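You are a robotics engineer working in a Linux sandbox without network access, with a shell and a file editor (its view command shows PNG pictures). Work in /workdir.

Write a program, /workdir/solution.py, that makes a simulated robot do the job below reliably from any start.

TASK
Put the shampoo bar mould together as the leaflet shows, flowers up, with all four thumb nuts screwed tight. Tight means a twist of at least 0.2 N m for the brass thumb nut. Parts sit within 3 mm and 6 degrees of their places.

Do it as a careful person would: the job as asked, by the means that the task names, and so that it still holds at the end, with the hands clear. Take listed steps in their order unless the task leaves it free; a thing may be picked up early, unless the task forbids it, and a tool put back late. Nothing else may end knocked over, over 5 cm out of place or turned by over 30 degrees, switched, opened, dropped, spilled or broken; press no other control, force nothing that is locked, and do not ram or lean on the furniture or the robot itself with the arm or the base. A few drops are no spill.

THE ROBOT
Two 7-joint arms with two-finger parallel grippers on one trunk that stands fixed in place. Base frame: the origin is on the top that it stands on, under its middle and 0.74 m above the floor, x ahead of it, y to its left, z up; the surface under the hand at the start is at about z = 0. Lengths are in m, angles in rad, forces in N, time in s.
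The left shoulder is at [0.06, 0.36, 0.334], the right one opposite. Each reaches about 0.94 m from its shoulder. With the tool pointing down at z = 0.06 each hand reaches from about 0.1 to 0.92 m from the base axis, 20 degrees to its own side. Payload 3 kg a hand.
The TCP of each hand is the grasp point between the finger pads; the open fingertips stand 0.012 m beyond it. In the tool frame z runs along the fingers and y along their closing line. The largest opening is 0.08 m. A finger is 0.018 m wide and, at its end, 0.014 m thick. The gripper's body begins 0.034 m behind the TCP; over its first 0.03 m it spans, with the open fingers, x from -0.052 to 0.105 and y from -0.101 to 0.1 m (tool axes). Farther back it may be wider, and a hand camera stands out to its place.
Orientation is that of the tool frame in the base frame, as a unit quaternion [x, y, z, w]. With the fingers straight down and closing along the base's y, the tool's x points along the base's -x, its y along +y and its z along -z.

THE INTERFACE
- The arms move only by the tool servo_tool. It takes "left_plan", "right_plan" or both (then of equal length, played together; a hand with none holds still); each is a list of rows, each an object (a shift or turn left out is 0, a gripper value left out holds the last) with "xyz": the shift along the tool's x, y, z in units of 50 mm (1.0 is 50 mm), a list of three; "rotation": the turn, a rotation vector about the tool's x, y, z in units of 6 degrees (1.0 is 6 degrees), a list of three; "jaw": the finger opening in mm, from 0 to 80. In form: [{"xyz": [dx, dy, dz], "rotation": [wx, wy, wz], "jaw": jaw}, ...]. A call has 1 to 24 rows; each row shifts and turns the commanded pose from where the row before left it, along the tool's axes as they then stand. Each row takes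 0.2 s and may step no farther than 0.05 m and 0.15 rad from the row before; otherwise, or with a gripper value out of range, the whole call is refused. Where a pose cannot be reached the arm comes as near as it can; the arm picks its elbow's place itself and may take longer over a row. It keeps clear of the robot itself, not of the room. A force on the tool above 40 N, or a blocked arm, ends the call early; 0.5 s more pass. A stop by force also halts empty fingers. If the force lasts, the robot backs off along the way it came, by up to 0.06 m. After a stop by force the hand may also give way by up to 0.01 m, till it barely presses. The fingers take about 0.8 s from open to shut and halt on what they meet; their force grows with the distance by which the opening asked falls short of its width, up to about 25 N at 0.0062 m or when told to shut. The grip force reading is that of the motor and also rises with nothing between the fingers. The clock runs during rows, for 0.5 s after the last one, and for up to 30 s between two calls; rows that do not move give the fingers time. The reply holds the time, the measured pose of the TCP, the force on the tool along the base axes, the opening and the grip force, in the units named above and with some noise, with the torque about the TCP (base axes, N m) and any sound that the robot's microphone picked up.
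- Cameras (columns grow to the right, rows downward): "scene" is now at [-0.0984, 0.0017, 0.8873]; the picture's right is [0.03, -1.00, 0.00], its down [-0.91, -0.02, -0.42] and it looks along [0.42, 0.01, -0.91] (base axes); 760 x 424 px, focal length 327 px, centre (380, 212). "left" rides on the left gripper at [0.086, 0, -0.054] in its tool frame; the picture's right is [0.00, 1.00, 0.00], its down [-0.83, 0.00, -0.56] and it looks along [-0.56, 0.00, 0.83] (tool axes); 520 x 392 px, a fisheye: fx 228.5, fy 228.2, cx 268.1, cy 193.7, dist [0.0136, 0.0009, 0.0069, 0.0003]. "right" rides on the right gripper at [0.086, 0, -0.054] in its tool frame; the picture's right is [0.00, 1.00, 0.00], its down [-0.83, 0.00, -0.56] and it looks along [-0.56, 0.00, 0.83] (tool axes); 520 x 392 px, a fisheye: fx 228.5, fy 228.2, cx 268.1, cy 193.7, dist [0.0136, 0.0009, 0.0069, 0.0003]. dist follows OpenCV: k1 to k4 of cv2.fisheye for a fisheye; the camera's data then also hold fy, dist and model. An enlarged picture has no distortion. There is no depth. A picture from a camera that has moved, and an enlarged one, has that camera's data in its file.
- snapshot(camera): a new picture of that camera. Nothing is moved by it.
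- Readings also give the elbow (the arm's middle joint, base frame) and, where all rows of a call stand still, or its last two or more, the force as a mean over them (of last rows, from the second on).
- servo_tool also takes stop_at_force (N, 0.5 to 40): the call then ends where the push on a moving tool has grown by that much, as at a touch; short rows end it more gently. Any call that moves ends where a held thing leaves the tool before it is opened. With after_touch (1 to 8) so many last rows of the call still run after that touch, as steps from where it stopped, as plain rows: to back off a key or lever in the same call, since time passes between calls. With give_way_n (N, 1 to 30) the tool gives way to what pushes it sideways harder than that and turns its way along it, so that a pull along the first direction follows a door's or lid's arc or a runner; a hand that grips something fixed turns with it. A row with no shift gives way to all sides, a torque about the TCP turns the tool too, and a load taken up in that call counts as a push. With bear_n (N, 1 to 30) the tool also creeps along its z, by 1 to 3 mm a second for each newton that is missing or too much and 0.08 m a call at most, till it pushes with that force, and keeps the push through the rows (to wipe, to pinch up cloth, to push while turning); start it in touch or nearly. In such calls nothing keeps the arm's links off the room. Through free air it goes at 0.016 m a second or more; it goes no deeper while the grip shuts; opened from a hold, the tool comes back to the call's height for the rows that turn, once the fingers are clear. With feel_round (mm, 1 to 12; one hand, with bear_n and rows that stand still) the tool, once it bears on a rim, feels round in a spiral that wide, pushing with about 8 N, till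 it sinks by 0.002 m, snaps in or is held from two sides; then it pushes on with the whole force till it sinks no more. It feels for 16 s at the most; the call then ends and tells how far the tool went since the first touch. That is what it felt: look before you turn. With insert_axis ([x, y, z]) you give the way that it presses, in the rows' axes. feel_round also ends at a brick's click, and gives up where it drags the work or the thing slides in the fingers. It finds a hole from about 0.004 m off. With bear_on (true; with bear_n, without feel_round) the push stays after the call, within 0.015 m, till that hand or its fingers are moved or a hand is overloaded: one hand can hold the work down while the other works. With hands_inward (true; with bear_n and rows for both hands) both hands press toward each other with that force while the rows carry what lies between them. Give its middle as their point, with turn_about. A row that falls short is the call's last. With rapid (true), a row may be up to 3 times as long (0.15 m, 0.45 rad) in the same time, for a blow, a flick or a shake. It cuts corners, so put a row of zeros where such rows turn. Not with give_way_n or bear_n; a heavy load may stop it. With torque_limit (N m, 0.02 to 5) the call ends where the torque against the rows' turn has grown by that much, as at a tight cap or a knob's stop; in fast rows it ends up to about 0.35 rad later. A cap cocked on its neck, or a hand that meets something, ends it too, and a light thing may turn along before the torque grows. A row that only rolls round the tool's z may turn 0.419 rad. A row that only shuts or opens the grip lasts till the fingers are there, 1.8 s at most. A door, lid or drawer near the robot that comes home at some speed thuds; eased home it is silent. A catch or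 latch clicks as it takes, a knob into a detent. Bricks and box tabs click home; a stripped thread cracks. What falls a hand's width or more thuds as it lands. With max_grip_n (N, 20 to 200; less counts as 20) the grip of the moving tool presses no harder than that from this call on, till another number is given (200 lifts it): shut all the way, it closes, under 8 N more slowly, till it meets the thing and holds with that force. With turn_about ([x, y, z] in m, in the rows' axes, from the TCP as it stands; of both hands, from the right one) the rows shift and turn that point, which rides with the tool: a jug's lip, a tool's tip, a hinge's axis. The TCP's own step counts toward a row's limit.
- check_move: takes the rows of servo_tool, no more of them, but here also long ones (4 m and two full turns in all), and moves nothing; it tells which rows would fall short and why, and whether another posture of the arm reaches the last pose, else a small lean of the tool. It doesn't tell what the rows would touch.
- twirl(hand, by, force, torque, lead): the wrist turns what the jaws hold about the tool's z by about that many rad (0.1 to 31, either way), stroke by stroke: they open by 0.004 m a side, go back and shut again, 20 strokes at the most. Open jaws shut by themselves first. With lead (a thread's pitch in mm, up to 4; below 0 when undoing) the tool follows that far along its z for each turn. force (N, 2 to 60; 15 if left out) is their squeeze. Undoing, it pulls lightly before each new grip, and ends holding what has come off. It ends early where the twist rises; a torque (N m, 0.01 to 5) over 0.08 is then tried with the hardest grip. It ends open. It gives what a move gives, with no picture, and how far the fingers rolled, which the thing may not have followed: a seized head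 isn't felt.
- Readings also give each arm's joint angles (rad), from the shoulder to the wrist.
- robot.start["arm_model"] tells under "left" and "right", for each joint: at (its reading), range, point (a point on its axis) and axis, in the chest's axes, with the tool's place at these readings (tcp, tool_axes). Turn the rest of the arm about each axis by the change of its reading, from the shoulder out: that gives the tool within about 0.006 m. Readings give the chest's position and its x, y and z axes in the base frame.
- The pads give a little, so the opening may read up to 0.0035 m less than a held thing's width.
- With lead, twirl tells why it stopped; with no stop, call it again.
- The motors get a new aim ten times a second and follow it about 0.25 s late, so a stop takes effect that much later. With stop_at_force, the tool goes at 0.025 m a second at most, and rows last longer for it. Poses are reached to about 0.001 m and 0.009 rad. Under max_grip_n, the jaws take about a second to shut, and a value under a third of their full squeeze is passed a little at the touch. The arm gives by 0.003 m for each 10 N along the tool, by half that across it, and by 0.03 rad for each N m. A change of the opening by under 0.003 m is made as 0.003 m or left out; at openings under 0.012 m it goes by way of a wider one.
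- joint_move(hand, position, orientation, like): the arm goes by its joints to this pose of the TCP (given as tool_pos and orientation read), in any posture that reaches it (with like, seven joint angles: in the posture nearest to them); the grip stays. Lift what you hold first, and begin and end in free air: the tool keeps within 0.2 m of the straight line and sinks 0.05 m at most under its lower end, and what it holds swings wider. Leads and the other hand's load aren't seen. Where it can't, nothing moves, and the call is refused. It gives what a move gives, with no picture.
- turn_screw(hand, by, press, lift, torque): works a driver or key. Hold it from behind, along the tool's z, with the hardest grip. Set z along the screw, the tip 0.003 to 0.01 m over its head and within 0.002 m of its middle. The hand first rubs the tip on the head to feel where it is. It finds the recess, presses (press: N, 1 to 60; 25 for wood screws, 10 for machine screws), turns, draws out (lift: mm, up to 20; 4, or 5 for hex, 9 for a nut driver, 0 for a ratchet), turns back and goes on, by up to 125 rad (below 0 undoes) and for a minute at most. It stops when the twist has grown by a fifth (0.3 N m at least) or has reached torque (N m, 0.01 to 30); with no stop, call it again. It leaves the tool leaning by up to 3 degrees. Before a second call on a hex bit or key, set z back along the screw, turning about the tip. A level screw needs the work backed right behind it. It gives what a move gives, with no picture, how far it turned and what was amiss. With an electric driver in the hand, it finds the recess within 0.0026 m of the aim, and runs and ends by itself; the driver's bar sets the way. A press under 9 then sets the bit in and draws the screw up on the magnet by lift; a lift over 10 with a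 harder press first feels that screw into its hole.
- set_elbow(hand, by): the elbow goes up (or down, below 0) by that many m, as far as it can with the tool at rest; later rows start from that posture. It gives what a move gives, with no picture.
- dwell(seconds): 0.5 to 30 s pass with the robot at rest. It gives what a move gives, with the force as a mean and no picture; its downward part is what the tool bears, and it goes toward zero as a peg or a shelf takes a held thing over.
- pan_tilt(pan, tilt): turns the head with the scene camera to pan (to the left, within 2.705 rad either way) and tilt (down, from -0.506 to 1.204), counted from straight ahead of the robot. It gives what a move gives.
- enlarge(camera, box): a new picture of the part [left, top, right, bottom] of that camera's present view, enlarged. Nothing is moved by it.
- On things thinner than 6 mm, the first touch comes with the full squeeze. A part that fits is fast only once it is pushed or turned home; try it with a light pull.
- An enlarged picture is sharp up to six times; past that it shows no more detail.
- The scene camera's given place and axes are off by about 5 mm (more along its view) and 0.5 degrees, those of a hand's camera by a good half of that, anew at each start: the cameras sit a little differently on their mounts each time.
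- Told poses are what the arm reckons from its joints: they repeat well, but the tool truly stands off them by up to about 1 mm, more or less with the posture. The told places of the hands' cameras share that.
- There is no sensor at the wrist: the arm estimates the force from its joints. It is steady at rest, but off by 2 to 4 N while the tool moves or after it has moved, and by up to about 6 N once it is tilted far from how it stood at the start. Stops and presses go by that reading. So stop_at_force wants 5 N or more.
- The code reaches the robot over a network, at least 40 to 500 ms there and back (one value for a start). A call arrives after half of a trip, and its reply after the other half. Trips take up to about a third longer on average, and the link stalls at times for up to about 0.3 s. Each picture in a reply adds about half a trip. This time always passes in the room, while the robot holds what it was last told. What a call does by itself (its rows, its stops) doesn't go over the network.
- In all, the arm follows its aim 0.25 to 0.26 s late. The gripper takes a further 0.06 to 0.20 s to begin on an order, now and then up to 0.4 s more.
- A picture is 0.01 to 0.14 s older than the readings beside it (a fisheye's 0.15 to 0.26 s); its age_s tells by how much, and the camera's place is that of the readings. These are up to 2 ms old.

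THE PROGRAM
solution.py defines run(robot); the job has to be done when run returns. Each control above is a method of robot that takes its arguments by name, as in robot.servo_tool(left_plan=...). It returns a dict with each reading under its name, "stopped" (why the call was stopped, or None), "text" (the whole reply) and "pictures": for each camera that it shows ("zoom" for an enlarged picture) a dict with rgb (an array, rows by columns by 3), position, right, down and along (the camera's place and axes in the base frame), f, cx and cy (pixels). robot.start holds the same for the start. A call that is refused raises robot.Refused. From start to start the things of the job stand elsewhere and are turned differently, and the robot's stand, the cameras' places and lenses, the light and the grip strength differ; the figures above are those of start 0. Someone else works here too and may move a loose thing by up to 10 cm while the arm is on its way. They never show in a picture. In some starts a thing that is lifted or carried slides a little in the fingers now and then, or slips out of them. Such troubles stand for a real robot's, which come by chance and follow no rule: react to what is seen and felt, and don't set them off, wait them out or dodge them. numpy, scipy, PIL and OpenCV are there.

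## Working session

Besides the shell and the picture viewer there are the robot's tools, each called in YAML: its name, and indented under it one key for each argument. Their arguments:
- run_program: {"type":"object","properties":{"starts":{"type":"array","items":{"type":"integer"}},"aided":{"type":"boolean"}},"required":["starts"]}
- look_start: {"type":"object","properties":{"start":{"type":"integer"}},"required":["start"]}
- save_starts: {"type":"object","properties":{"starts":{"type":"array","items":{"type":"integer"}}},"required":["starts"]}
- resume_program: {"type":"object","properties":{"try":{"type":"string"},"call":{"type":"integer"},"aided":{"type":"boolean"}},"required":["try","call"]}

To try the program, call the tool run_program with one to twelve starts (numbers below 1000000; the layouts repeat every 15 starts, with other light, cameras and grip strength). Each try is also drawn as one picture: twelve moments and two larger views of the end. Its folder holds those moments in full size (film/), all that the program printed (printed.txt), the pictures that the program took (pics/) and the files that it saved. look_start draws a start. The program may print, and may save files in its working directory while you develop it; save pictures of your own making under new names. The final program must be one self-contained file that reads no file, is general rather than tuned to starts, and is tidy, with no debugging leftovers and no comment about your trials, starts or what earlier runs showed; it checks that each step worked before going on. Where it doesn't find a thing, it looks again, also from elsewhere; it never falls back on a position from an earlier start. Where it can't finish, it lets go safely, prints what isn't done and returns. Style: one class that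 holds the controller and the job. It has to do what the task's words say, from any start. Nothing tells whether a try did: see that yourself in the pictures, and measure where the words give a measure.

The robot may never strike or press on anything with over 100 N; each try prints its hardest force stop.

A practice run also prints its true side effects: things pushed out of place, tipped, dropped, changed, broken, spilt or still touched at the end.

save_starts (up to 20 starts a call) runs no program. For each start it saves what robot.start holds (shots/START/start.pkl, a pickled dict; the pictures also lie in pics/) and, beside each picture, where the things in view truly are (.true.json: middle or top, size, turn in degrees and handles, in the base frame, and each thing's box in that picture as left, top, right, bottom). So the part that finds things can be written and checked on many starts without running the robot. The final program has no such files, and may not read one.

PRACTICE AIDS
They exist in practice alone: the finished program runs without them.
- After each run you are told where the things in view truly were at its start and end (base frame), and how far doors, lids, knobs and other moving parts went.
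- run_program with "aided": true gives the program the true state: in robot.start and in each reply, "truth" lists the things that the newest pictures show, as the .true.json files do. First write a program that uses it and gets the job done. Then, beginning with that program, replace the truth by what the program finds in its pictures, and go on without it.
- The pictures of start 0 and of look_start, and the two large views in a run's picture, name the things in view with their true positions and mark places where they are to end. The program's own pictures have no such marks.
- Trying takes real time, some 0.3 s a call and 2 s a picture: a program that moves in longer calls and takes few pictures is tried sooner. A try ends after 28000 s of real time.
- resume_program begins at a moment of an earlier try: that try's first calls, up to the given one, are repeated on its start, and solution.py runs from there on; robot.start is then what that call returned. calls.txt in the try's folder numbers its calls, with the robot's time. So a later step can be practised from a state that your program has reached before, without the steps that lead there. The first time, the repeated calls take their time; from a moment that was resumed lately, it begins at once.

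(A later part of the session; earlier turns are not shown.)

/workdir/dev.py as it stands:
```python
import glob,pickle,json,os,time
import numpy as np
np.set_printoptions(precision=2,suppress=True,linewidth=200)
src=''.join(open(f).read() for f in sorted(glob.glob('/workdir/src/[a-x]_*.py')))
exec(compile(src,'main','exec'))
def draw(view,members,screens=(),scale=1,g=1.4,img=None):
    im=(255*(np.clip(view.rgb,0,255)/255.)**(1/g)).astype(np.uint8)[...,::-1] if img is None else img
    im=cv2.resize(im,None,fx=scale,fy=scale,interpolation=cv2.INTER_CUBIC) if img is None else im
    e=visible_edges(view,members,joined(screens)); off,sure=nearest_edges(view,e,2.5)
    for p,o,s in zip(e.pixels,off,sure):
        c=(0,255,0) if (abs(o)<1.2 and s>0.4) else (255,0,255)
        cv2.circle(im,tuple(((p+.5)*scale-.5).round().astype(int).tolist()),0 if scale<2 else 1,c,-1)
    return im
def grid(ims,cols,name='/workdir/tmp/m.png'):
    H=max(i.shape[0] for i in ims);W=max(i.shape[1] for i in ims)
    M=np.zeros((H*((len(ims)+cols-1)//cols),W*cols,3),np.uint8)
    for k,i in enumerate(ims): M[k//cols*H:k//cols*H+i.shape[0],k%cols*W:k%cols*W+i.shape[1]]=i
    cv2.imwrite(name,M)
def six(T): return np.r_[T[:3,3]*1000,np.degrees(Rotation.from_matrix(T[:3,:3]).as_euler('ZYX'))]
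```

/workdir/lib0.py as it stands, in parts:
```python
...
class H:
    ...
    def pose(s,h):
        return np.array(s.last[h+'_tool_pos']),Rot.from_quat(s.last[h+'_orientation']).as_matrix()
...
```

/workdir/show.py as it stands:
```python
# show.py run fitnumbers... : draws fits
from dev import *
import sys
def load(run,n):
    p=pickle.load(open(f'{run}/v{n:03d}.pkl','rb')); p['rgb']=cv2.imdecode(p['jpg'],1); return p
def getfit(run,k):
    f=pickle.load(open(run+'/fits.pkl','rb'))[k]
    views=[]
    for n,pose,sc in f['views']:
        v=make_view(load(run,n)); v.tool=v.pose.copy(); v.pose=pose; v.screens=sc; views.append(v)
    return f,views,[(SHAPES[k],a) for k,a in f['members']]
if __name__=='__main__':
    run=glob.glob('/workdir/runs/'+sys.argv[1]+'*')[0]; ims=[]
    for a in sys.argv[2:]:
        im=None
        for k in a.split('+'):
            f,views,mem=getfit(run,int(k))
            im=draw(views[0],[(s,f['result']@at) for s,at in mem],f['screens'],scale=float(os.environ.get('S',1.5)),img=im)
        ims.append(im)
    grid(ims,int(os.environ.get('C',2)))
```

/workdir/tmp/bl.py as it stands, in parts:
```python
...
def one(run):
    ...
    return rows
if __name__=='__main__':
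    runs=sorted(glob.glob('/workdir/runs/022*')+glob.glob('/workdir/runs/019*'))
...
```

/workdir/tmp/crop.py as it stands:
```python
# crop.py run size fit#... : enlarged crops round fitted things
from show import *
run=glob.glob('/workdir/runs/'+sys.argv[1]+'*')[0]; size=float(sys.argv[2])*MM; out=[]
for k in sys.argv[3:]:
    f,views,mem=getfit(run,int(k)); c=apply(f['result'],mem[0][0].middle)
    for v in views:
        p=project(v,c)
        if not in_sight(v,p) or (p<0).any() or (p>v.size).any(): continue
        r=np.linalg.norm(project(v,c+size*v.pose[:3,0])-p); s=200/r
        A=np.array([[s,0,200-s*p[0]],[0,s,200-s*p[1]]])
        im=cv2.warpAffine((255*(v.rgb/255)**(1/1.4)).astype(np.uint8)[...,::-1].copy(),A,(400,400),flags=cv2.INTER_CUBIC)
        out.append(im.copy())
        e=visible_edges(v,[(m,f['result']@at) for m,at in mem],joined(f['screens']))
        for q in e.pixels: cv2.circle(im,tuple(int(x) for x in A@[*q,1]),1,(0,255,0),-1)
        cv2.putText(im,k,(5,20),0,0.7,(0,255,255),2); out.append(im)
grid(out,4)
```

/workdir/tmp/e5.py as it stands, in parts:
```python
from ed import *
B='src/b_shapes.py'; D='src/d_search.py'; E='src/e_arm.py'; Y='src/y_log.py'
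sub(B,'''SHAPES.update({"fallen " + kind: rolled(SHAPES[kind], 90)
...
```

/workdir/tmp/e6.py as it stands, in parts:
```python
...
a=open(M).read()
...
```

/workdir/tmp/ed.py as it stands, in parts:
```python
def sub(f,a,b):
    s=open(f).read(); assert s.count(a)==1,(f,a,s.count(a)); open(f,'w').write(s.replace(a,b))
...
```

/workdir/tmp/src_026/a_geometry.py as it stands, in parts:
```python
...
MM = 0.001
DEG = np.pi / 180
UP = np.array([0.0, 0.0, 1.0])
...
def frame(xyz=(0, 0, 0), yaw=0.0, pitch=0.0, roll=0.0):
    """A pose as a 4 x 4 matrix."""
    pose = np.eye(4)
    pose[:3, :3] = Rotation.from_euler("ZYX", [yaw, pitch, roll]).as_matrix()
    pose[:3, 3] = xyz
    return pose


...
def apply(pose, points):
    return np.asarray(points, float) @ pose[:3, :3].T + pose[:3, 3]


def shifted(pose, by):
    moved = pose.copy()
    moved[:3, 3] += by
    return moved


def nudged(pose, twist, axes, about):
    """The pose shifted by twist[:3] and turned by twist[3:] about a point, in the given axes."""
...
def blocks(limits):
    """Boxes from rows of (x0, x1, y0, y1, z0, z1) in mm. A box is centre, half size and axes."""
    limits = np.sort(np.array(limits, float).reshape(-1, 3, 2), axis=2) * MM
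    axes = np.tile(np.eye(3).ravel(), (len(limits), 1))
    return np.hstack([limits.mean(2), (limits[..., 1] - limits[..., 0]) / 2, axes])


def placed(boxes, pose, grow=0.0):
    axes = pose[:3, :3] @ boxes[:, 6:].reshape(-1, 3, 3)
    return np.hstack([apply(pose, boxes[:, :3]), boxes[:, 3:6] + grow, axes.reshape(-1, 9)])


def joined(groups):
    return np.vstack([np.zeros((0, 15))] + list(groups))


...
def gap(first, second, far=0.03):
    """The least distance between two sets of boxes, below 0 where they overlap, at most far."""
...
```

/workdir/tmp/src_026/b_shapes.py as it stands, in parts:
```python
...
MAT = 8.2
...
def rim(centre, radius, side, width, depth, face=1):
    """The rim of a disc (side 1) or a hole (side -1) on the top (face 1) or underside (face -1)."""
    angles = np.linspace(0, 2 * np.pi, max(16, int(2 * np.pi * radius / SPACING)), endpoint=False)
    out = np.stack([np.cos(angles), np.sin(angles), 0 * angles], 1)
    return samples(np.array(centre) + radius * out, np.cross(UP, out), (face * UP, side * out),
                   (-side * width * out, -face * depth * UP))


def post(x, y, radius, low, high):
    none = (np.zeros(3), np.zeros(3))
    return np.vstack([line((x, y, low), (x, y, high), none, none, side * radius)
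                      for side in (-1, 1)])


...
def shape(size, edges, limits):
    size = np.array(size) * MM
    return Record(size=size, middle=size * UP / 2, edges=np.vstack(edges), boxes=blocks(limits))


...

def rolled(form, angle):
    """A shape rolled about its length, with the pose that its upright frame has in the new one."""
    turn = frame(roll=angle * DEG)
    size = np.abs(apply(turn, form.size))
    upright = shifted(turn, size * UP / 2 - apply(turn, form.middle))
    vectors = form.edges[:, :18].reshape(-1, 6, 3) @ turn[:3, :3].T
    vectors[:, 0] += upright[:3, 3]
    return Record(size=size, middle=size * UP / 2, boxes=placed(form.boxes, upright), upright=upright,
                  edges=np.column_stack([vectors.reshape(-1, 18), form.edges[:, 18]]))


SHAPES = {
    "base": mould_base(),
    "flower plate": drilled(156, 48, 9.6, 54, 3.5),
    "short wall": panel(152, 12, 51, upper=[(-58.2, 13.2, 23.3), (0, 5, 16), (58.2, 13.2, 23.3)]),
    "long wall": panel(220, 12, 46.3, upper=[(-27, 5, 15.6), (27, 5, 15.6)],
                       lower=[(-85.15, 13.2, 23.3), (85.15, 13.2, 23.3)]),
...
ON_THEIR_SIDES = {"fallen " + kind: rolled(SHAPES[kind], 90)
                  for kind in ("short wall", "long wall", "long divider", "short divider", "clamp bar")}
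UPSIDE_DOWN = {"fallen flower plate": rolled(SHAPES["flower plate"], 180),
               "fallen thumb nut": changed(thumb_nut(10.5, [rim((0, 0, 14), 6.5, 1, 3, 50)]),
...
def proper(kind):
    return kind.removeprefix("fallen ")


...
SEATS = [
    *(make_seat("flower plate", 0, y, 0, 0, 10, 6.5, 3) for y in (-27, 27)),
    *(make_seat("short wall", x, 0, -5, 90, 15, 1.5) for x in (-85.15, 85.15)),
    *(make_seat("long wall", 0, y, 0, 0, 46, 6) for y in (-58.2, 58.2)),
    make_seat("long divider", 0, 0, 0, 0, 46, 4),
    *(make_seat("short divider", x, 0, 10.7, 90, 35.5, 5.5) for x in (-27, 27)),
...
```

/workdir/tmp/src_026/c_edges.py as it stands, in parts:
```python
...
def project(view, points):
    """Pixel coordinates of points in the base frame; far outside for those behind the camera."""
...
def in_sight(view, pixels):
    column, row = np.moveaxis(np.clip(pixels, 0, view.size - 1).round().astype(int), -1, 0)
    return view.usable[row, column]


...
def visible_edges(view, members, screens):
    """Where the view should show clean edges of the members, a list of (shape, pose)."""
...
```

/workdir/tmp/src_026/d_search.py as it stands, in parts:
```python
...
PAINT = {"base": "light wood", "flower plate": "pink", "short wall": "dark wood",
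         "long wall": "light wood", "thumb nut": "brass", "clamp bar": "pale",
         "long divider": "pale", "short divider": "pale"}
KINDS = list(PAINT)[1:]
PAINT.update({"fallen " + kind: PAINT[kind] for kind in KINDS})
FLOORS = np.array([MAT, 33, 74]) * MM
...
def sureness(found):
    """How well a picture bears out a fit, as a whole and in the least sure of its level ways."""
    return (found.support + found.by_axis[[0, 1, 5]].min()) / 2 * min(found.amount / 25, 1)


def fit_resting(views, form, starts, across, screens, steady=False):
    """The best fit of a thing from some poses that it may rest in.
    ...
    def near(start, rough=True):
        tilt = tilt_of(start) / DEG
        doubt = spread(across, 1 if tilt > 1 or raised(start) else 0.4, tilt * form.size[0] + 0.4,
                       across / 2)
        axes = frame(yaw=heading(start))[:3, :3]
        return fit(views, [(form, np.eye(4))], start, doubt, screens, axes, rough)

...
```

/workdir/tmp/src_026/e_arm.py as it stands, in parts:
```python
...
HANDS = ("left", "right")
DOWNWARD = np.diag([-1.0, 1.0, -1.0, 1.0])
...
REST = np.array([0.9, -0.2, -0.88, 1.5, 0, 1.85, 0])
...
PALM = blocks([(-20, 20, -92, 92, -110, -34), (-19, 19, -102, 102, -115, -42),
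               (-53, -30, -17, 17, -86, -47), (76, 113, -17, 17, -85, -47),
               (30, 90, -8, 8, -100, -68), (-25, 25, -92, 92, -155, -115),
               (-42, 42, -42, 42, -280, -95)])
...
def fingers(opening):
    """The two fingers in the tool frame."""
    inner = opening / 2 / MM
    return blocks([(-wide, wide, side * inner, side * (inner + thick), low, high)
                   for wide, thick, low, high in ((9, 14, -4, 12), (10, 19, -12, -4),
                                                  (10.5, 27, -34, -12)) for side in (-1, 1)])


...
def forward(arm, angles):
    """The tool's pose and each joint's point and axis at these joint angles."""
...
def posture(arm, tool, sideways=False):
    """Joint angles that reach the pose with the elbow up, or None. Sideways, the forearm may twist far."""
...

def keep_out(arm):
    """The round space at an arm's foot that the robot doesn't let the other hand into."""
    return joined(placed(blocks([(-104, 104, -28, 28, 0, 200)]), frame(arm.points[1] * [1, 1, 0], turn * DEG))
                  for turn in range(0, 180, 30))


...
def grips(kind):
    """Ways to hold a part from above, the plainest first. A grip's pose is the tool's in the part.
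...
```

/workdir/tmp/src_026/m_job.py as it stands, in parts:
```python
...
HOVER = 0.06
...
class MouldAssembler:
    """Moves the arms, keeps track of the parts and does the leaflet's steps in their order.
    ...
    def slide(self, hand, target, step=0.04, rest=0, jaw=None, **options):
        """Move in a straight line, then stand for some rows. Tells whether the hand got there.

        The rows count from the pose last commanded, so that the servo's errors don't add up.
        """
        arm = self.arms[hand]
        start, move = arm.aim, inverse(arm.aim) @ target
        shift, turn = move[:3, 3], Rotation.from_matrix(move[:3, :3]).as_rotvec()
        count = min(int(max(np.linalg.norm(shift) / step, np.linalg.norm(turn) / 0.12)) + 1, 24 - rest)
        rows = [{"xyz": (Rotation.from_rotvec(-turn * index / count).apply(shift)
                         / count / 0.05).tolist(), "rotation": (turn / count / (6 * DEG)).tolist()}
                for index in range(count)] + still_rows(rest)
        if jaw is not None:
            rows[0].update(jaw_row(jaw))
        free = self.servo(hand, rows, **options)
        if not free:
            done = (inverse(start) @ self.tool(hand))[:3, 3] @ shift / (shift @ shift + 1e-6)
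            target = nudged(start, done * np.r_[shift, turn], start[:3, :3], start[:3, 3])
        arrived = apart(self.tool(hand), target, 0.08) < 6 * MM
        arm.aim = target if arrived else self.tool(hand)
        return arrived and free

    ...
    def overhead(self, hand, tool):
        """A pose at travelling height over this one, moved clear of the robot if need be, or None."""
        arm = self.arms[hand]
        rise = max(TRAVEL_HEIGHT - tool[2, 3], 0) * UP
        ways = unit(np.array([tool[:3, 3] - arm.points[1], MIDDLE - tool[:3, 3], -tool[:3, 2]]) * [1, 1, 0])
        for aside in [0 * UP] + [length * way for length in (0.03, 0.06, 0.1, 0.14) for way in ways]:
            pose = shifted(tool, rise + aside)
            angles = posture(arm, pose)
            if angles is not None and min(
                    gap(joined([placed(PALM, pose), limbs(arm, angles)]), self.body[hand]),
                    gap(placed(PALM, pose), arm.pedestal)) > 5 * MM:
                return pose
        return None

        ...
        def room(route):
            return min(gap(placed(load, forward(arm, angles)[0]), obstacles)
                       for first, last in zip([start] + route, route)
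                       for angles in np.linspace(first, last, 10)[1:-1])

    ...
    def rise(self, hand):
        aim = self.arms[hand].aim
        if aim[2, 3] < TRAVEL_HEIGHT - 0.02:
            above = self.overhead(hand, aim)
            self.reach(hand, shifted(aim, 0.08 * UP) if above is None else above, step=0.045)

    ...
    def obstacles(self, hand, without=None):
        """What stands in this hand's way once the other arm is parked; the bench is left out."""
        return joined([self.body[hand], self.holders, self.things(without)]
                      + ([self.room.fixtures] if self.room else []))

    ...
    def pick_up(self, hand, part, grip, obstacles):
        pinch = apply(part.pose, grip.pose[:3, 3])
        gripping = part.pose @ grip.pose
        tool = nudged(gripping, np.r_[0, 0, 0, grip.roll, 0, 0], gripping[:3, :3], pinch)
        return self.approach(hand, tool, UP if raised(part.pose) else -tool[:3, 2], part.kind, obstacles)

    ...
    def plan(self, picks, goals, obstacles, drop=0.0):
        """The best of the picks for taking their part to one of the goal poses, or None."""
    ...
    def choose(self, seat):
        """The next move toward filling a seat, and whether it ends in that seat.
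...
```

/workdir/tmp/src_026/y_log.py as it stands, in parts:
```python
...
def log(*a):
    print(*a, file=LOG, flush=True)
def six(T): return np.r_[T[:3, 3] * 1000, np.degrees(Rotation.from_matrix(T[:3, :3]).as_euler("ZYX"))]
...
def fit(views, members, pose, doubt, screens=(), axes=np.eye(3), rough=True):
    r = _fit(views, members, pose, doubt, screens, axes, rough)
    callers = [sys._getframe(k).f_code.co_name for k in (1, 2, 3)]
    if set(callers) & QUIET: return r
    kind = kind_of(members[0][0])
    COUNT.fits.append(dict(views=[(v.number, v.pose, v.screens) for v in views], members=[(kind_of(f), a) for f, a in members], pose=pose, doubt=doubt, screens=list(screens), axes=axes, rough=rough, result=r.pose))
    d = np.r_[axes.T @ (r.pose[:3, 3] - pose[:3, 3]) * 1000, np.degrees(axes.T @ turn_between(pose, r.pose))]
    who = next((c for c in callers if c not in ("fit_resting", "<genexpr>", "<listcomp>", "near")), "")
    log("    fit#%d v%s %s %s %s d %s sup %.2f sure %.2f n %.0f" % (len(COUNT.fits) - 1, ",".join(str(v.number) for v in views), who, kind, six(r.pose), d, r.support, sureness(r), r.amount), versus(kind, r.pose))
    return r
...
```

View /workdir/runs/026_start177/film.png

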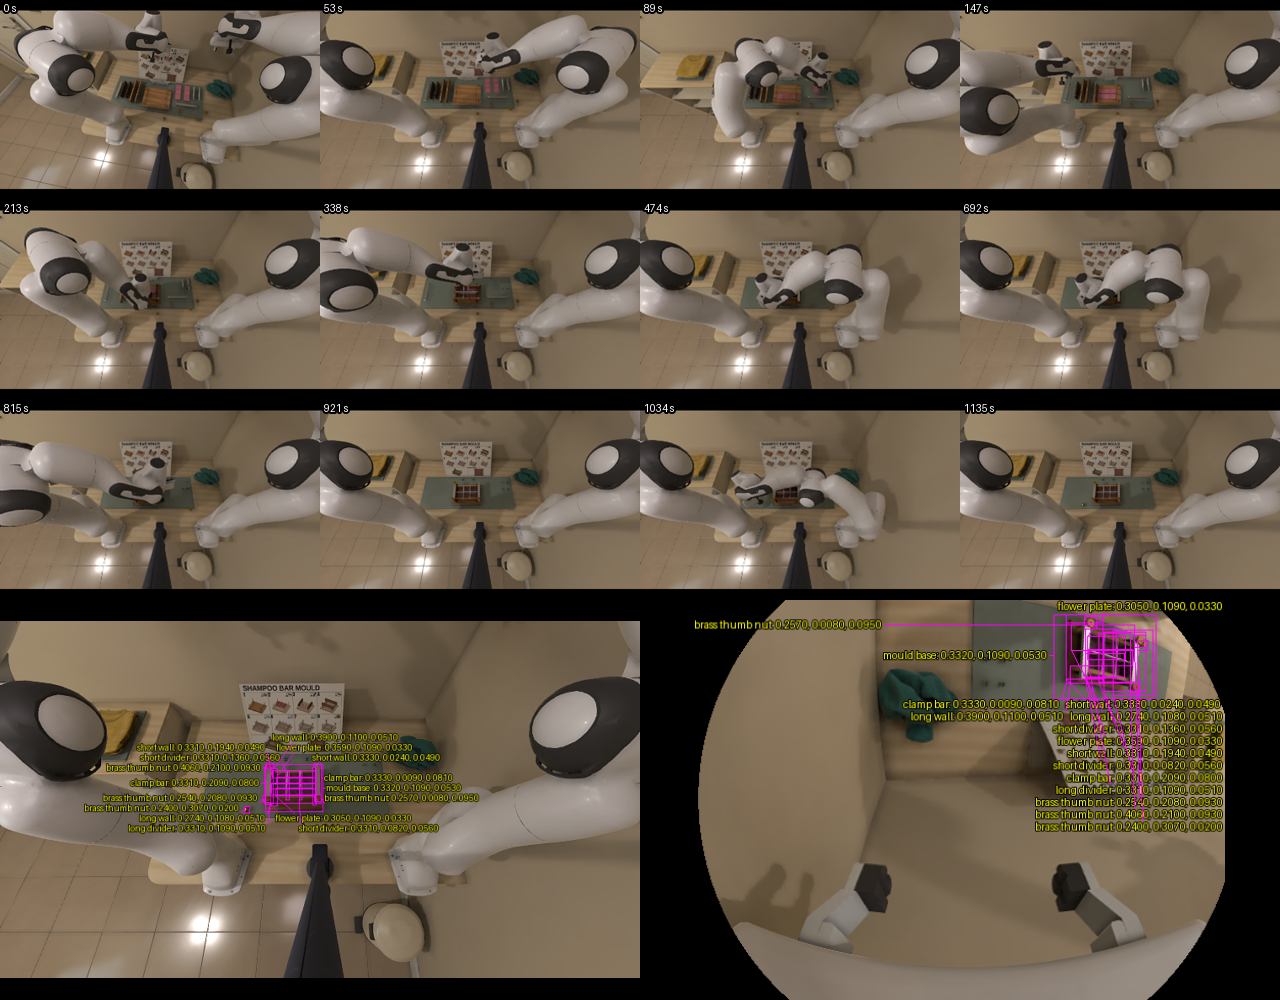

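```bash
cd /workdir && export PYTHONPATH=$PYTHONPATH:.:tmp OMP_NUM_THREADS=1 && cat > tmp/knee.py <<'E'
from show import *
import re
st=pickle.load(open('shots/0/start.pkl','rb'))
res=[]
for run in sorted(glob.glob('/workdir/runs/02[26]_*')+glob.glob('/workdir/runs/019_*')):
    S=pickle.load(open(sorted(glob.glob(run+'/state*'))[0],'rb'))
    arm=S['arms']['right']; wall=S['room'].mat.pose[1,3]-0.645; best=[]
    for l in open(run+'/log.txt'):
        m=re.match(r'\s+(\d+) \S+ (\w+) r \[([^\]]*)\]',l)
        if not m: continue
        p=np.array(m.group(3).split(),float)
        if np.hypot(p[0]-60,p[1]+360)>380: continue
        T=frame(p[:3]*MM,*(p[3:]*DEG))@DOWNWARD; a=posture(arm,T)
        if a is None: continue
        _,pts,ax=forward(arm,a); up=ax[2]*np.sign(ax[2][2])
        knee=pts[1]+0.25*up
        best.append((round((knee[1]-0.055-wall)*1000),round(a[1],2),m.group(1),m.group(2),p.round().tolist()))
    best.sort(); print(run[-12:],'wall %.0f'%(wall*1000),best[:1],min(b[1] for b in best))
_,pts,ax=forward(arm,REST); print(pts[1]+0.25*ax[2]*np.sign(ax[2][2]), ax[2])
E
python tmp/knee.py | cut -c1-170
```

```text
019_start135 wall -535 [(124, np.float64(-0.62), '114', 'joint', [420.0, -370.0, 365.0, 100.0, -0.0, -0.0])] -0.62
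019_start136 wall -536 [(18, np.float64(-0.43), '433', 'servo', [96.0, -19.0, 210.0, 165.0, -0.0, 0.0])] -0.61
019_start138 wall -535 [(0, np.float64(-0.52), '329', 'joint', [136.0, -49.0, 210.0, 180.0, -0.0, -0.0])] -0.52
019_start139 wall -536 [(16, np.float64(-0.5), '389', 'joint', [92.0, -197.0, 210.0, 45.0, 45.0, -0.0])] -0.5Traceback (most recent call last):
  File "/workdir/tmp/knee.py", line 18, in <module>
    best.sort(); print(run[-12:],'wall %.0f'%(wall*1000),best[:1],min(b[1] for b in best))
                                                                  ~~~^^^^^^^^^^^^^^^^^^^^
ValueError: min() iterable argument is empty
```

```bash
cd /workdir && export PYTHONPATH=$PYTHONPATH:.:tmp OMP_NUM_THREADS=1 && sed -i 's/best\[:1\],min(b\[1\] for b in best))/best[:2])/; s/round(a\[1\],2)/float(round(a[1],2))/; s/p.round().tolist()/p.round().astype(int).tolist()/' tmp/knee.py && python tmp/knee.py | cut -c1-190 | awk '{split($0,a,"[(]"); split(a[2],b,","); if (b[1]+0<40 && a[2]!="" || $0 !~ /wall/) print}'; python - <<'E'
import pickle
st=pickle.load(open('/workdir/shots/0/start.pkl','rb'))
print([k for k in st if k not in ('pictures','text')])
E
```

```text
019_start136 wall -536 [(18, -0.43, '433', 'servo', [96, -19, 210, 165, 0, 0]), (20, -0.42, '424', 'joint', [95, -16, 210, 165, 0, 0])]
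019_start138 wall -535 [(0, -0.52, '329', 'joint', [136, -49, 210, 180, 0, 0]), (2, -0.51, '338', 'servo', [135, -47, 210, 180, 0, 0])]
019_start139 wall -536 [(16, -0.5, '389', 'joint', [92, -197, 210, 45, 45, 0]), (16, -0.5, '398', 'servo', [95, -197, 211, 45, 45, 0])]
019_start144 wall -535 [(33, -0.42, '155', 'servo', [236, -61, 210, 90, 0, -1]), (34, -0.42, '148', 'joint', [238, -61, 210, 90, 0, 0])]
022_start152 wall -535 [(25, -0.4, '344', 'joint', [117, -11, 210, 165, 0, 0]), (27, -0.39, '353', 'servo', [118, -10, 210, 165, 0, 0])]
022_start157 wall -535 [(38, -0.4, '368', 'joint', [246, -61, 209, 90, 0, 0]), (38, -0.4, '377', 'servo', [246, -61, 210, 90, 0, 0])]
022_start164 wall -535 [(36, -0.35, '351', 'joint', [125, 1, 210, 165, 0, 0]), (37, -0.34, '360', 'servo', [125, 3, 210, 165, 0, 0])]
026_start167 wall -535 [(25, -0.39, '281', 'joint', [116, -10, 211, 165, 0, 0]), (25, -0.39, '290', 'servo', [117, -11, 210, 165, 0, 0])]
026_start168 wall -535 [(0, -0.51, '350', 'joint', [136, -48, 210, -165, 0, 0]), (1, -0.51, '359', 'servo', [137, -46, 210, -165, 0, 0])]
026_start169 wall -536 [(22, -0.41, '488', 'joint', [68, -185, 210, 90, 45, 9]), (23, -0.41, '497', 'servo', [67, -182, 211, 90, 45, 9])]
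026_start171 wall -534 [(16, -0.48, '375', 'servo', [209, -65, 210, 15, 0, 0]), (18, -0.47, '366', 'joint', [210, -63, 210, 15, 0, 0])]
026_start177 wall -536 [(-6, -0.54, '559', 'joint', [67, -132, 210, 90, 25, 9]), (-6, -0.54, '568', 'servo', [67, -132, 210, 90, 25, 9])]
026_start178 wall -535 [(38, -0.34, '289', 'joint', [120, 6, 210, 180, 0, 0]), (39, -0.33, '298', 'servo', [119, 7, 210, 180, 0, 0])]
[ 0.03 -0.4   0.58] [-0.12 -0.16  0.98]
['stopped', 'time', 'left_tool_pos', 'left_orientation', 'left_contact_force', 'left_wrist_torque', 'left_grip_width', 'left_grip_force', 'left_joint angles', 'left_elbow', 'right_tool_pos', 'right_orientation', 'right_contact_force', 'right_wrist_torque', 'right_grip_width', 'right_grip_force', 'right_joint angles', 'right_elbow', 'chest position', 'chest axes', 'head pan, tilt', 'arm_model']
```

```bash
cd /workdir && export PYTHONPATH=$PYTHONPATH:.:tmp OMP_NUM_THREADS=1 && python - <<'E'
from ed import *
sub('src/e_arm.py','''def keep_out(arm):''','''def upper_bend(arm, angles):
    """A roomy box for the bend in the upper arm, which stands out backward as the hand comes near."""
    _, points, axes = forward(arm, angles)
    return placed(blocks([(-72, 72) * 3]), frame(points[1] + 0.25 * axes[2] * np.sign(axes[2, 2])))


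def keep_out(arm):''')
sub(M,'''        arm = self.arms[hand]
        rise = max(''','''        arm, fixtures = self.arms[hand], self.room.fixtures if self.room else joined([])
        rise = max(''')
sub(M,'''                    gap(placed(PALM, pose), arm.pedestal)) > 5 * MM:
''','''                    gap(placed(PALM, pose), arm.pedestal), gap(upper_bend(arm, angles), fixtures)) > 5 * MM:
''')
sub(M,'shifted(aim, 0.08 * UP) if above','shifted(aim, HOVER * UP) if above')
E
./build.sh log; cat > tmp/t4.py <<'E'
from show import *
import collections
run='/workdir/runs/026_start173'
st=pickle.load(open('shots/0/start.pkl','rb'))
job=MouldAssembler(Record(start=st))
vars(job).update(pickle.load(open(run+'/state561.pkl','rb')))
part=job.loose[0]; print(six(part.pose))
for variant in (part.pose, frame([0.199,-0.378,0.002],0,-15*DEG), frame([0.199,-0.378,0.0])):
  part.pose=variant
  for hand in HANDS:
    arm=job.arms[hand]; obs=job.obstacles(hand,part); near=joined([obs,arm.pedestal]); why=collections.Counter(); best={}
    for g in grips('thumb nut'):
        pinch = apply(part.pose, g.pose[:3, 3]); gripping = part.pose @ g.pose
        tool = nudged(gripping, np.r_[0, 0, 0, g.roll, 0, 0], gripping[:3, :3], pinch)
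        boxes=joined([placed(fingers(0.031), tool), placed(PALM, tool, 1.5 * MM)])
        if gap(boxes,job.room.bench,0.002)<=0.5*MM: w='bench'
        elif gap(boxes,near,0.008)<0.7*MM: w='hand'
        elif posture(arm,tool) is None: w='posture'
        elif job.overhead(hand,shifted(tool,-HOVER*tool[:3,2])) is None: w='overhead'
        elif posture(arm,shifted(tool,-HOVER*tool[:3,2])) is None: w='hoverposture'
        elif job.pick_up(hand,part,g,obs) is None: w='limbs'
        else: w='ok'
        why[w]+=1; best.setdefault(w,six(tool@DOWNWARD).round().tolist())
    print(hand,dict(why),{k:v for k,v in best.items() if k in('ok','limbs','overhead')})
  try: plan,fits=job.choose(SEATS[14]); print(plan.hand,fits,plan.cost)
  except RuntimeError as e: print(e)
E
python tmp/t4.py
```

```text
2043 solution.py
[ 201.59 -377.25    4.75   -0.1   -26.91   -0.05]
left {'hand': 626, 'bench': 1318} {}
right {'hand': 473, 'bench': 1318, 'posture': 153} {}
no thumb nut is found that can be taken
left {'bench': 1363, 'hand': 575, 'posture': 6} {}
right {'bench': 1363, 'hand': 425, 'posture': 156} {}
no thumb nut is found that can be taken
left {'bench': 1625, 'hand': 313, 'ok': 4, 'posture': 2} {'ok': [204.0, -377.0, 20.0, -165.0, -25.0, 0.0]}
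right {'bench': 1625, 'hand': 262, 'posture': 47, 'ok': 9, 'limbs': 1} {'ok': [207.0, -376.0, 20.0, 15.0, 45.0, -0.0], 'limbs': [205.0, -384.0, 22.0, -45.0, 45.0, 9.0]}
right False 12.959516487702858
```

```bash
cd /workdir && export PYTHONPATH=$PYTHONPATH:.:tmp OMP_NUM_THREADS=1 && L=runs/026_start177/log.txt; sed -n '/^  469 /,$p' $L | grep "fit#" | grep "nut \[ *\([56][0-9]\.[0-9] *-1[56]\|2[34][0-9]\.[0-9] *3[01]\)" | sort -k2,2 -s | awk '{s=$0; sub(/.*sure /,"",s); s=s+0; if (!($2 in b) || s>b[$2]) {b[$2]=s; l[$2]=$0}} END{for(k in l) print l[k]}' | sort -t'#' -k2,2n | cut -c1-200
```

```text
    fit#421 v129,130,131,132 find_part thumb nut [  55.5 -161.2   -0.    -0.    -0.     0. ] d [-3.9 -4.   0.   0.  -0.  -0. ] sup 0.62 sure 0.60 n 38 truth-est [1.5 3.2 5. ] yaw -38.0 tilt 90
    fit#424 v133  fallen thumb nut [  55.9 -159.     0.   180.     0.    -0. ] d [ 0.3 -1.2  0.  -0.   0.  -0. ] sup 0.43 sure 0.37 n 66 truth-est [1.1 1.  5. ] yaw -38.0 tilt 90
    fit#426 v134 measure_loose thumb nut [  55.4 -158.4    0.1   -0.    -0.    -0. ] d [-0.8  1.8  0.1 -0.   0.  -0. ] sup 0.37 sure 0.30 n 50 truth-est [1.6 0.4 4.9] yaw -38.0 tilt 90
    fit#432 v135,136,137,138 find_part thumb nut [  55.5 -161.3   -0.    -0.    -0.     0. ] d [-4.2 -4.3  0.   0.  -0.  -0. ] sup 0.66 sure 0.57 n 38 truth-est [1.5 3.3 5. ] yaw -38.0 tilt 90
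    fit#485 v139,140 find_part thumb nut [  69.1 -157.4   -0.     0.     0.     0. ] d [ 7.1 -1.4 -0.   0.   0.   0. ] sup 0.46 sure 0.44 n 24 truth-est [-12.1  -0.6   5. ] yaw -38.0 tilt 90
    fit#491 v141,142 find_part thumb nut [  68.6 -158.5   -0.     0.     0.    -0. ] d [ 6.6 -2.5 -0.  -0.   0.   0. ] sup 0.36 sure 0.33 n 24 truth-est [-11.6   0.5   5. ] yaw -38.0 tilt 90
    fit#518 v143,144,145,146 find_part thumb nut [  65.6 -162.1   -0.     0.     0.     0. ] d [ 5.6  3.9 -0.   0.   0.   0. ] sup 0.31 sure 0.31 n 36 truth-est [-8.6  4.1  5. ] yaw -38.0 tilt 90
    fit#625 v151,152,153,154 find_part thumb nut [  50.3 -157.3   -0.     0.     0.     0. ] d [-3.7  0.7 -0.   0.   0.   0. ] sup 0.68 sure 0.65 n 39 truth-est [ 6.7 -0.7  5. ] yaw -38.0 tilt 90
    fit#705 v159,160,161,162 find_part thumb nut [  65.5 -161.8   -0.     0.     0.     0. ] d [ 5.5  4.2 -0.   0.   0.   0. ] sup 0.31 sure 0.27 n 35 truth-est [-8.5  3.8  5. ] yaw -38.0 tilt 90
    fit#734 v163,164,165,166 find_part thumb nut [  63.4 -152.    -0.    -0.    -0.    -0. ] d [ 1.4  2.  -0.  -0.  -0.  -0. ] sup 0.68 sure 0.46 n 18 truth-est [-6.4 -6.   5. ] yaw -38.0 tilt 90
    fit#805 v167,168,169,170 find_part thumb nut [  50.9 -155.8   -0.     0.     0.    -0. ] d [-3.1  2.2 -0.  -0.   0.   0. ] sup 0.54 sure 0.44 n 38 truth-est [ 6.1 -2.2  5. ] yaw -38.0 tilt 90
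    fit#859 v171,172 find_part thumb nut [  60.9 -155.9   -0.    -0.     0.     0. ] d [ 0.4  6.9 -0.   0.  -0.  -0. ] sup 0.63 sure 0.58 n 24 truth-est [-3.9 -2.1  5. ] yaw -38.0 tilt 90
    fit#861 v173  thumb nut [  56.9 -162.2   -0.    -0.    -0.     0. ] d [ 0.   0.1 -0.  -0.  -0.  -0. ] sup 0.45 sure 0.45 n 48 truth-est [0.1 4.2 5. ] yaw -38.0 tilt 90
    fit#864 v174  thumb nut [  57.6 -162.1   -0.1   -0.    -0.     0. ] d [ 0.  0. -0. -0. -0. -0.] sup 0.44 sure 0.42 n 50 truth-est [-0.6  4.1  5.1] yaw -38.0 tilt 90
    fit#866 v175 measure_loose thumb nut [  57.7 -162.2   -0.    -0.     0.     0. ] d [ 0.2 -0.1  0.  -0.   0.   0. ] sup 0.40 sure 0.37 n 50 truth-est [-0.7  4.2  5. ] yaw -38.0 tilt 90
    fit#871 v176 measure_held thumb nut [238.3 310.7  49.9 -44.9   0.   -5. ] d [-1.4  0.5 -2.7 -0.   5.  -0. ] sup 0.40 sure 0.34 n 48 truth-est [ 2.3 -0.1  3.1] yaw -59.1 tilt 95
    fit#874 v177  thumb nut [236.9 309.3   8.2 -44.7   0.1   0. ] d [ 0.  0. -0.  0.  0.  0.] sup 0.42 sure 0.38 n 48 truth-est [ 3.1 -2.3  4.8] yaw -35.3 tilt 90
    fit#876 v178 measure_loose thumb nut [235.1 310.1   8.3 -44.7   0.   -0. ] d [-1.8 -0.7  0.1 -0.  -0.   0. ] sup 0.41 sure 0.35 n 49 truth-est [ 4.9 -3.1  4.7] yaw -35.3 tilt 90
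    fit#881 v179,180,181,182 find_part thumb nut [239.1 304.4   8.2   0.   -0.    0. ] d [ 1.1  0.4  0.   0.  -0.   0. ] sup 0.63 sure 0.62 n 48 truth-est [0.9 2.6 4.8] yaw -30.0 tilt 90
    fit#882 v183 measure_loose thumb nut [233.1 304.1   8.3   0.    0.    0. ] d [-6.  -0.3  0.   0.   0.   0. ] sup 0.41 sure 0.35 n 46 truth-est [6.9 2.9 4.7] yaw -30.0 tilt 90
    fit#885 v184 measure_loose thumb nut [233.3 303.6   8.2   0.   -0.    0. ] d [ 0.3 -0.4 -0.  -0.  -0.  -0. ] sup 0.29 sure 0.26 n 49 truth-est [6.7 3.4 4.8] yaw -30.0 tilt 90
    fit#888 v185,186,187,188 find_part thumb nut [239.1 304.4   8.2   0.   -0.    0. ] d [ 1.1  0.4  0.   0.  -0.   0. ] sup 0.64 sure 0.64 n 48 truth-est [0.9 2.6 4.8] yaw -30.0 tilt 90
    fit#939 v189,190 find_part thumb nut [236.8 308.6   8.2  -0.    0.    0. ] d [-1.2 -7.4 -0.   0.   0.  -0. ] sup 0.57 sure 0.52 n 37 truth-est [ 3.2 -1.6  4.8] yaw -30.0 tilt 90
    fit#946 v191,192 find_part thumb nut [237.9 306.3   8.2  -0.    0.    0. ] d [ 4.9  0.4 -0.   0.   0.  -0. ] sup 0.51 sure 0.43 n 38 truth-est [2.1 0.7 4.8] yaw -30.0 tilt 90
    fit#1015 v197,198,199,200 find_part thumb nut [238.4 306.1   8.2  -0.    0.    0. ] d [ 6.   0.1 -0.   0.1 -0.  -0. ] sup 0.62 sure 0.57 n 99 truth-est [1.6 0.9 4.8] yaw -30.0 tilt 90
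```

```bash
cd /workdir && export PYTHONPATH=$PYTHONPATH:.:tmp OMP_NUM_THREADS=1 && sed -i 's/        out.append(im.copy())/        if not os.environ.get("ONE"): out.append(im.copy())/; s/^grid(out,4)/grid([cv2.resize(i,None,fx=0.65,fy=0.65,interpolation=cv2.INTER_AREA) for i in out],6)/' tmp/crop.py && ONE=1 python tmp/crop.py 026_start177 28 421 424 426 485 625 861 864 866 871 874 876 881 882 885 939 1015
```

```text
(no output)
```

View /workdir/tmp/m.png

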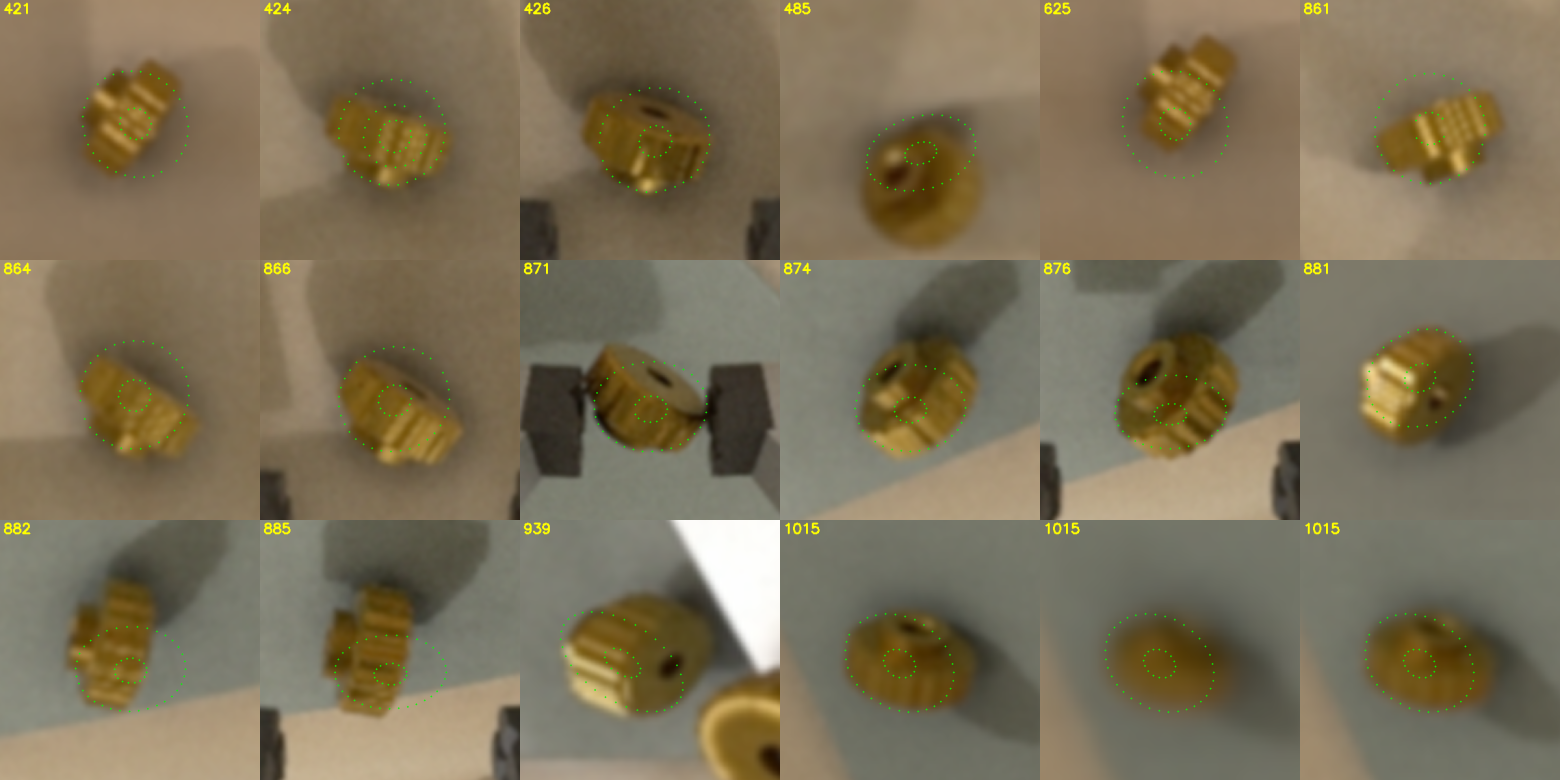

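```bash
cd /workdir && export PYTHONPATH=$PYTHONPATH:.:tmp OMP_NUM_THREADS=1 && python - <<'E'
from ed import *
B='src/b_shapes.py'
sub(B,'''def rolled(form, angle):
    """A shape rolled about its length, with the pose that its upright frame has in the new one."""
    turn = frame(roll=angle * DEG)
''','''def whole_nut():
    """A nut as it looks from any side."""
    ends = [rim((0, 0, z), radius, side, 3, 50, face) for z, radius, side, face in
            ((14, 11.7, 1, 1), (14, 3.3, -1, 1), (4, 11.7, 1, -1), (0, 6.5, 1, -1), (0, 3.3, -1, -1))]
    head = [(-x, x, -y, y, 4, 14) for x, y in ((12, 2), (10.3, 5), (8.2, 8.2), (5, 10.3), (2, 12))]
    return shape((24, 24, 14), ends + [post(0, 0, 12, 4, 14), post(0, 0, 6.5, 0, 4)],
                 head + [(-4.5, 4.5, -4.5, 4.5, 0, 4)])


def rolled(form, roll, pitch=0):
    """A shape turned over by some degrees, with the pose that its upright frame has in the new one."""
    turn = frame(roll=roll * DEG, pitch=pitch * DEG)
''')
sub(B,'''UPSIDE_DOWN = {''','''ON_ITS_RIM = "rolling thumb nut"
ON_THEIR_SIDES[ON_ITS_RIM] = rolled(whole_nut(), 0, 90)
UPSIDE_DOWN = {''')
sub(B,'''kind.removeprefix("fallen ")''','''kind.removeprefix("fallen ").removeprefix("rolling ")''')
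sub('src/d_search.py','''PAINT.update({"fallen " + kind: PAINT[kind] for kind in KINDS})''','''PAINT.update({kind: PAINT[proper(kind)] for kind in ON_THEIR_SIDES | UPSIDE_DOWN})''')
sub('src/d_search.py','''                       across / 2)
''','''                       across * (0.5 if form.size[0] > 20 * MM else 3))
''')
E
./build.sh log; cat tmp/bl.py; cat > tmp/br.py <<'E'
from show import *
import re
def rim_fit(views,pose,screens,across=4):
    z=0.0 if pose[2,3]<0.004 else MAT*MM
    starts=[frame([*pose[:2,3],z],a*DEG) for a in range(0,360,45)]
    return fit_resting(views,SHAPES[ON_ITS_RIM],starts,across,screens)
if __name__=='__main__':
  run='/workdir/runs/026_start177'; ims=[]
  for k in (421,424,426,485,625,861,864,866,874,876,881,882,885,939,1015):
    f,views,mem=getfit(run,k); T=time.time()
    r=rim_fit(views,f['result'],f['screens'])
    c=apply(r.pose,SHAPES[ON_ITS_RIM].middle); t=min((t for t in load(run,f['views'][-1][0])['truth'] if 'nut' in t['name']),key=lambda t:np.linalg.norm(c-t['centre']))
    print(k,len(views),'sup %.2f sure %.2f n %.0f'%(r.support,sureness(r),r.amount),six(r.pose)[3].round(),(t['centre']-c)*1000,t['yaw'],'%.1fs'%(time.time()-T))
    for v in views:
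        p=project(v,c)
        if not in_sight(v,p) or (p<0).any() or (p>v.size).any(): continue
        s=130/np.linalg.norm(project(v,c+0.025*v.pose[:3,0])-p)
        A=np.array([[s,0,130-s*p[0]],[0,s,130-s*p[1]]])
        im=cv2.warpAffine((255*(v.rgb/255)**(1/1.4)).astype(np.uint8)[...,::-1].copy(),A,(260,260),flags=cv2.INTER_CUBIC)
        for q in visible_edges(v,[(SHAPES[ON_ITS_RIM],r.pose)],joined(f['screens'])).pixels: cv2.circle(im,tuple(int(x) for x in A@[*q,1]),1,(0,255,0),-1)
        cv2.putText(im,str(k),(5,20),0,0.6,(0,255,255),1); ims.append(im); break
  grid(ims,5)
E
python tmp/br.py
```

```text
2054 solution.py
# lies_otherwise on all logged close looks of plates and nuts
from show import *
import re, multiprocessing as mp
def one(run):
    L=open(run+'/log.txt').read().split('\n'); F=pickle.load(open(run+'/fits.pkl','rb')); rows=[]; last=None
    for l in L:
        m=re.match(r'\s+fit#(\d+) v(\d+) measure_loose (thumb nut|flower plate)',l)
        if not m or int(m[1])>=len(F) or m[2]==last: continue
        last=m[2]; f=F[int(m[1])]; kind=m[3]
        n,pose,sc=f['views'][0]; p=load(run,n); v=make_view(p); v.pose=pose; v.screens=sc
        if round(f['doubt'][0]*1000)==3 or tilt_of(f['result'])>TIPPED: continue
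        th=[x for x in p['truth'] or [] if kind in x['name']]
        if not th: continue
        x=min(th,key=lambda x:np.linalg.norm(f['pose'][:3,3]-x['centre']))
        own,rival=(fit_resting([v],SHAPES[k],[P],4,f['screens']) for k,P in ((kind,f['result']),(double_of(kind),f['result']@frame(yaw=np.pi))))
        rows.append((run[-12:],n,kind,x['tilt'],own.support,rival.support,likeness(v,double_of(kind),rival)-likeness(v,kind,own)))
    return rows
if __name__=='__main__':
    runs=sorted(glob.glob('/workdir/runs/022*')+glob.glob('/workdir/runs/019*'))
    with mp.Pool(2) as p: R=sum(p.map(one,runs),[])
    for k in ('thumb nut','flower plate'):
        A=np.array([r[3:] for r in R if r[2]==k and r[3]<45]); print(k,len(A),np.percentile(A[:,3],[0,50,90,97,100]))
    for r in R:
        if r[3]>45 or r[6]>-0.05: print(r[:3],np.array(r[3:]))
421 4 sup 0.85 sure 0.74 n 57 -129.0 [-1.2   1.12 -0.01] 142.0 0.3s
424 1 sup 0.51 sure 0.48 n 52 -133.0 [-1.95  0.47  0.05] 142.0 0.3s
426 1 sup 0.56 sure 0.49 n 41 -129.0 [-1.14  0.61  0.02] 142.0 0.2s
485 2 sup 0.81 sure 0.52 n 16 -173.0 [-2.16  2.09 -0.12] 142.0 0.2s
625 4 sup 0.83 sure 0.73 n 57 -129.0 [-0.94  0.84 -0.02] 142.0 0.3s
861 1 sup 0.61 sure 0.60 n 60 -125.0 [-1.14  0.96  0.  ] 142.0 0.2s
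864 1 sup 0.69 sure 0.56 n 63 -129.0 [-0.84  0.04 -0.05] 142.0 0.2s
866 1 sup 0.62 sure 0.57 n 36 -129.0 [-1.01  0.37 -0.05] 142.0 0.2s
874 1 sup 0.68 sure 0.64 n 52 -167.0 [ 0.07 -0.54 -0.19] 100.0 0.2s
876 1 sup 0.59 sure 0.55 n 93 -171.0 [ 0.09 -0.58 -0.14] 100.0 0.2s
881 4 sup 0.77 sure 0.68 n 48 -126.0 [ 0.36  0.71 -0.21] 150.0 0.3s
882 1 sup 0.73 sure 0.71 n 42 -118.0 [-0.62 -0.51 -0.15] 150.0 0.2s
885 1 sup 0.77 sure 0.74 n 31 -123.0 [ 0.7  -1.76 -0.22] 150.0 0.2s
939 2 sup 0.86 sure 0.79 n 39 -120.0 [ 1.3  -0.73 -0.2 ] 150.0 0.2s
1015 4 sup 0.73 sure 0.59 n 84 57.0 [ 1.48  2.66 -0.22] 150.0 0.5s
```

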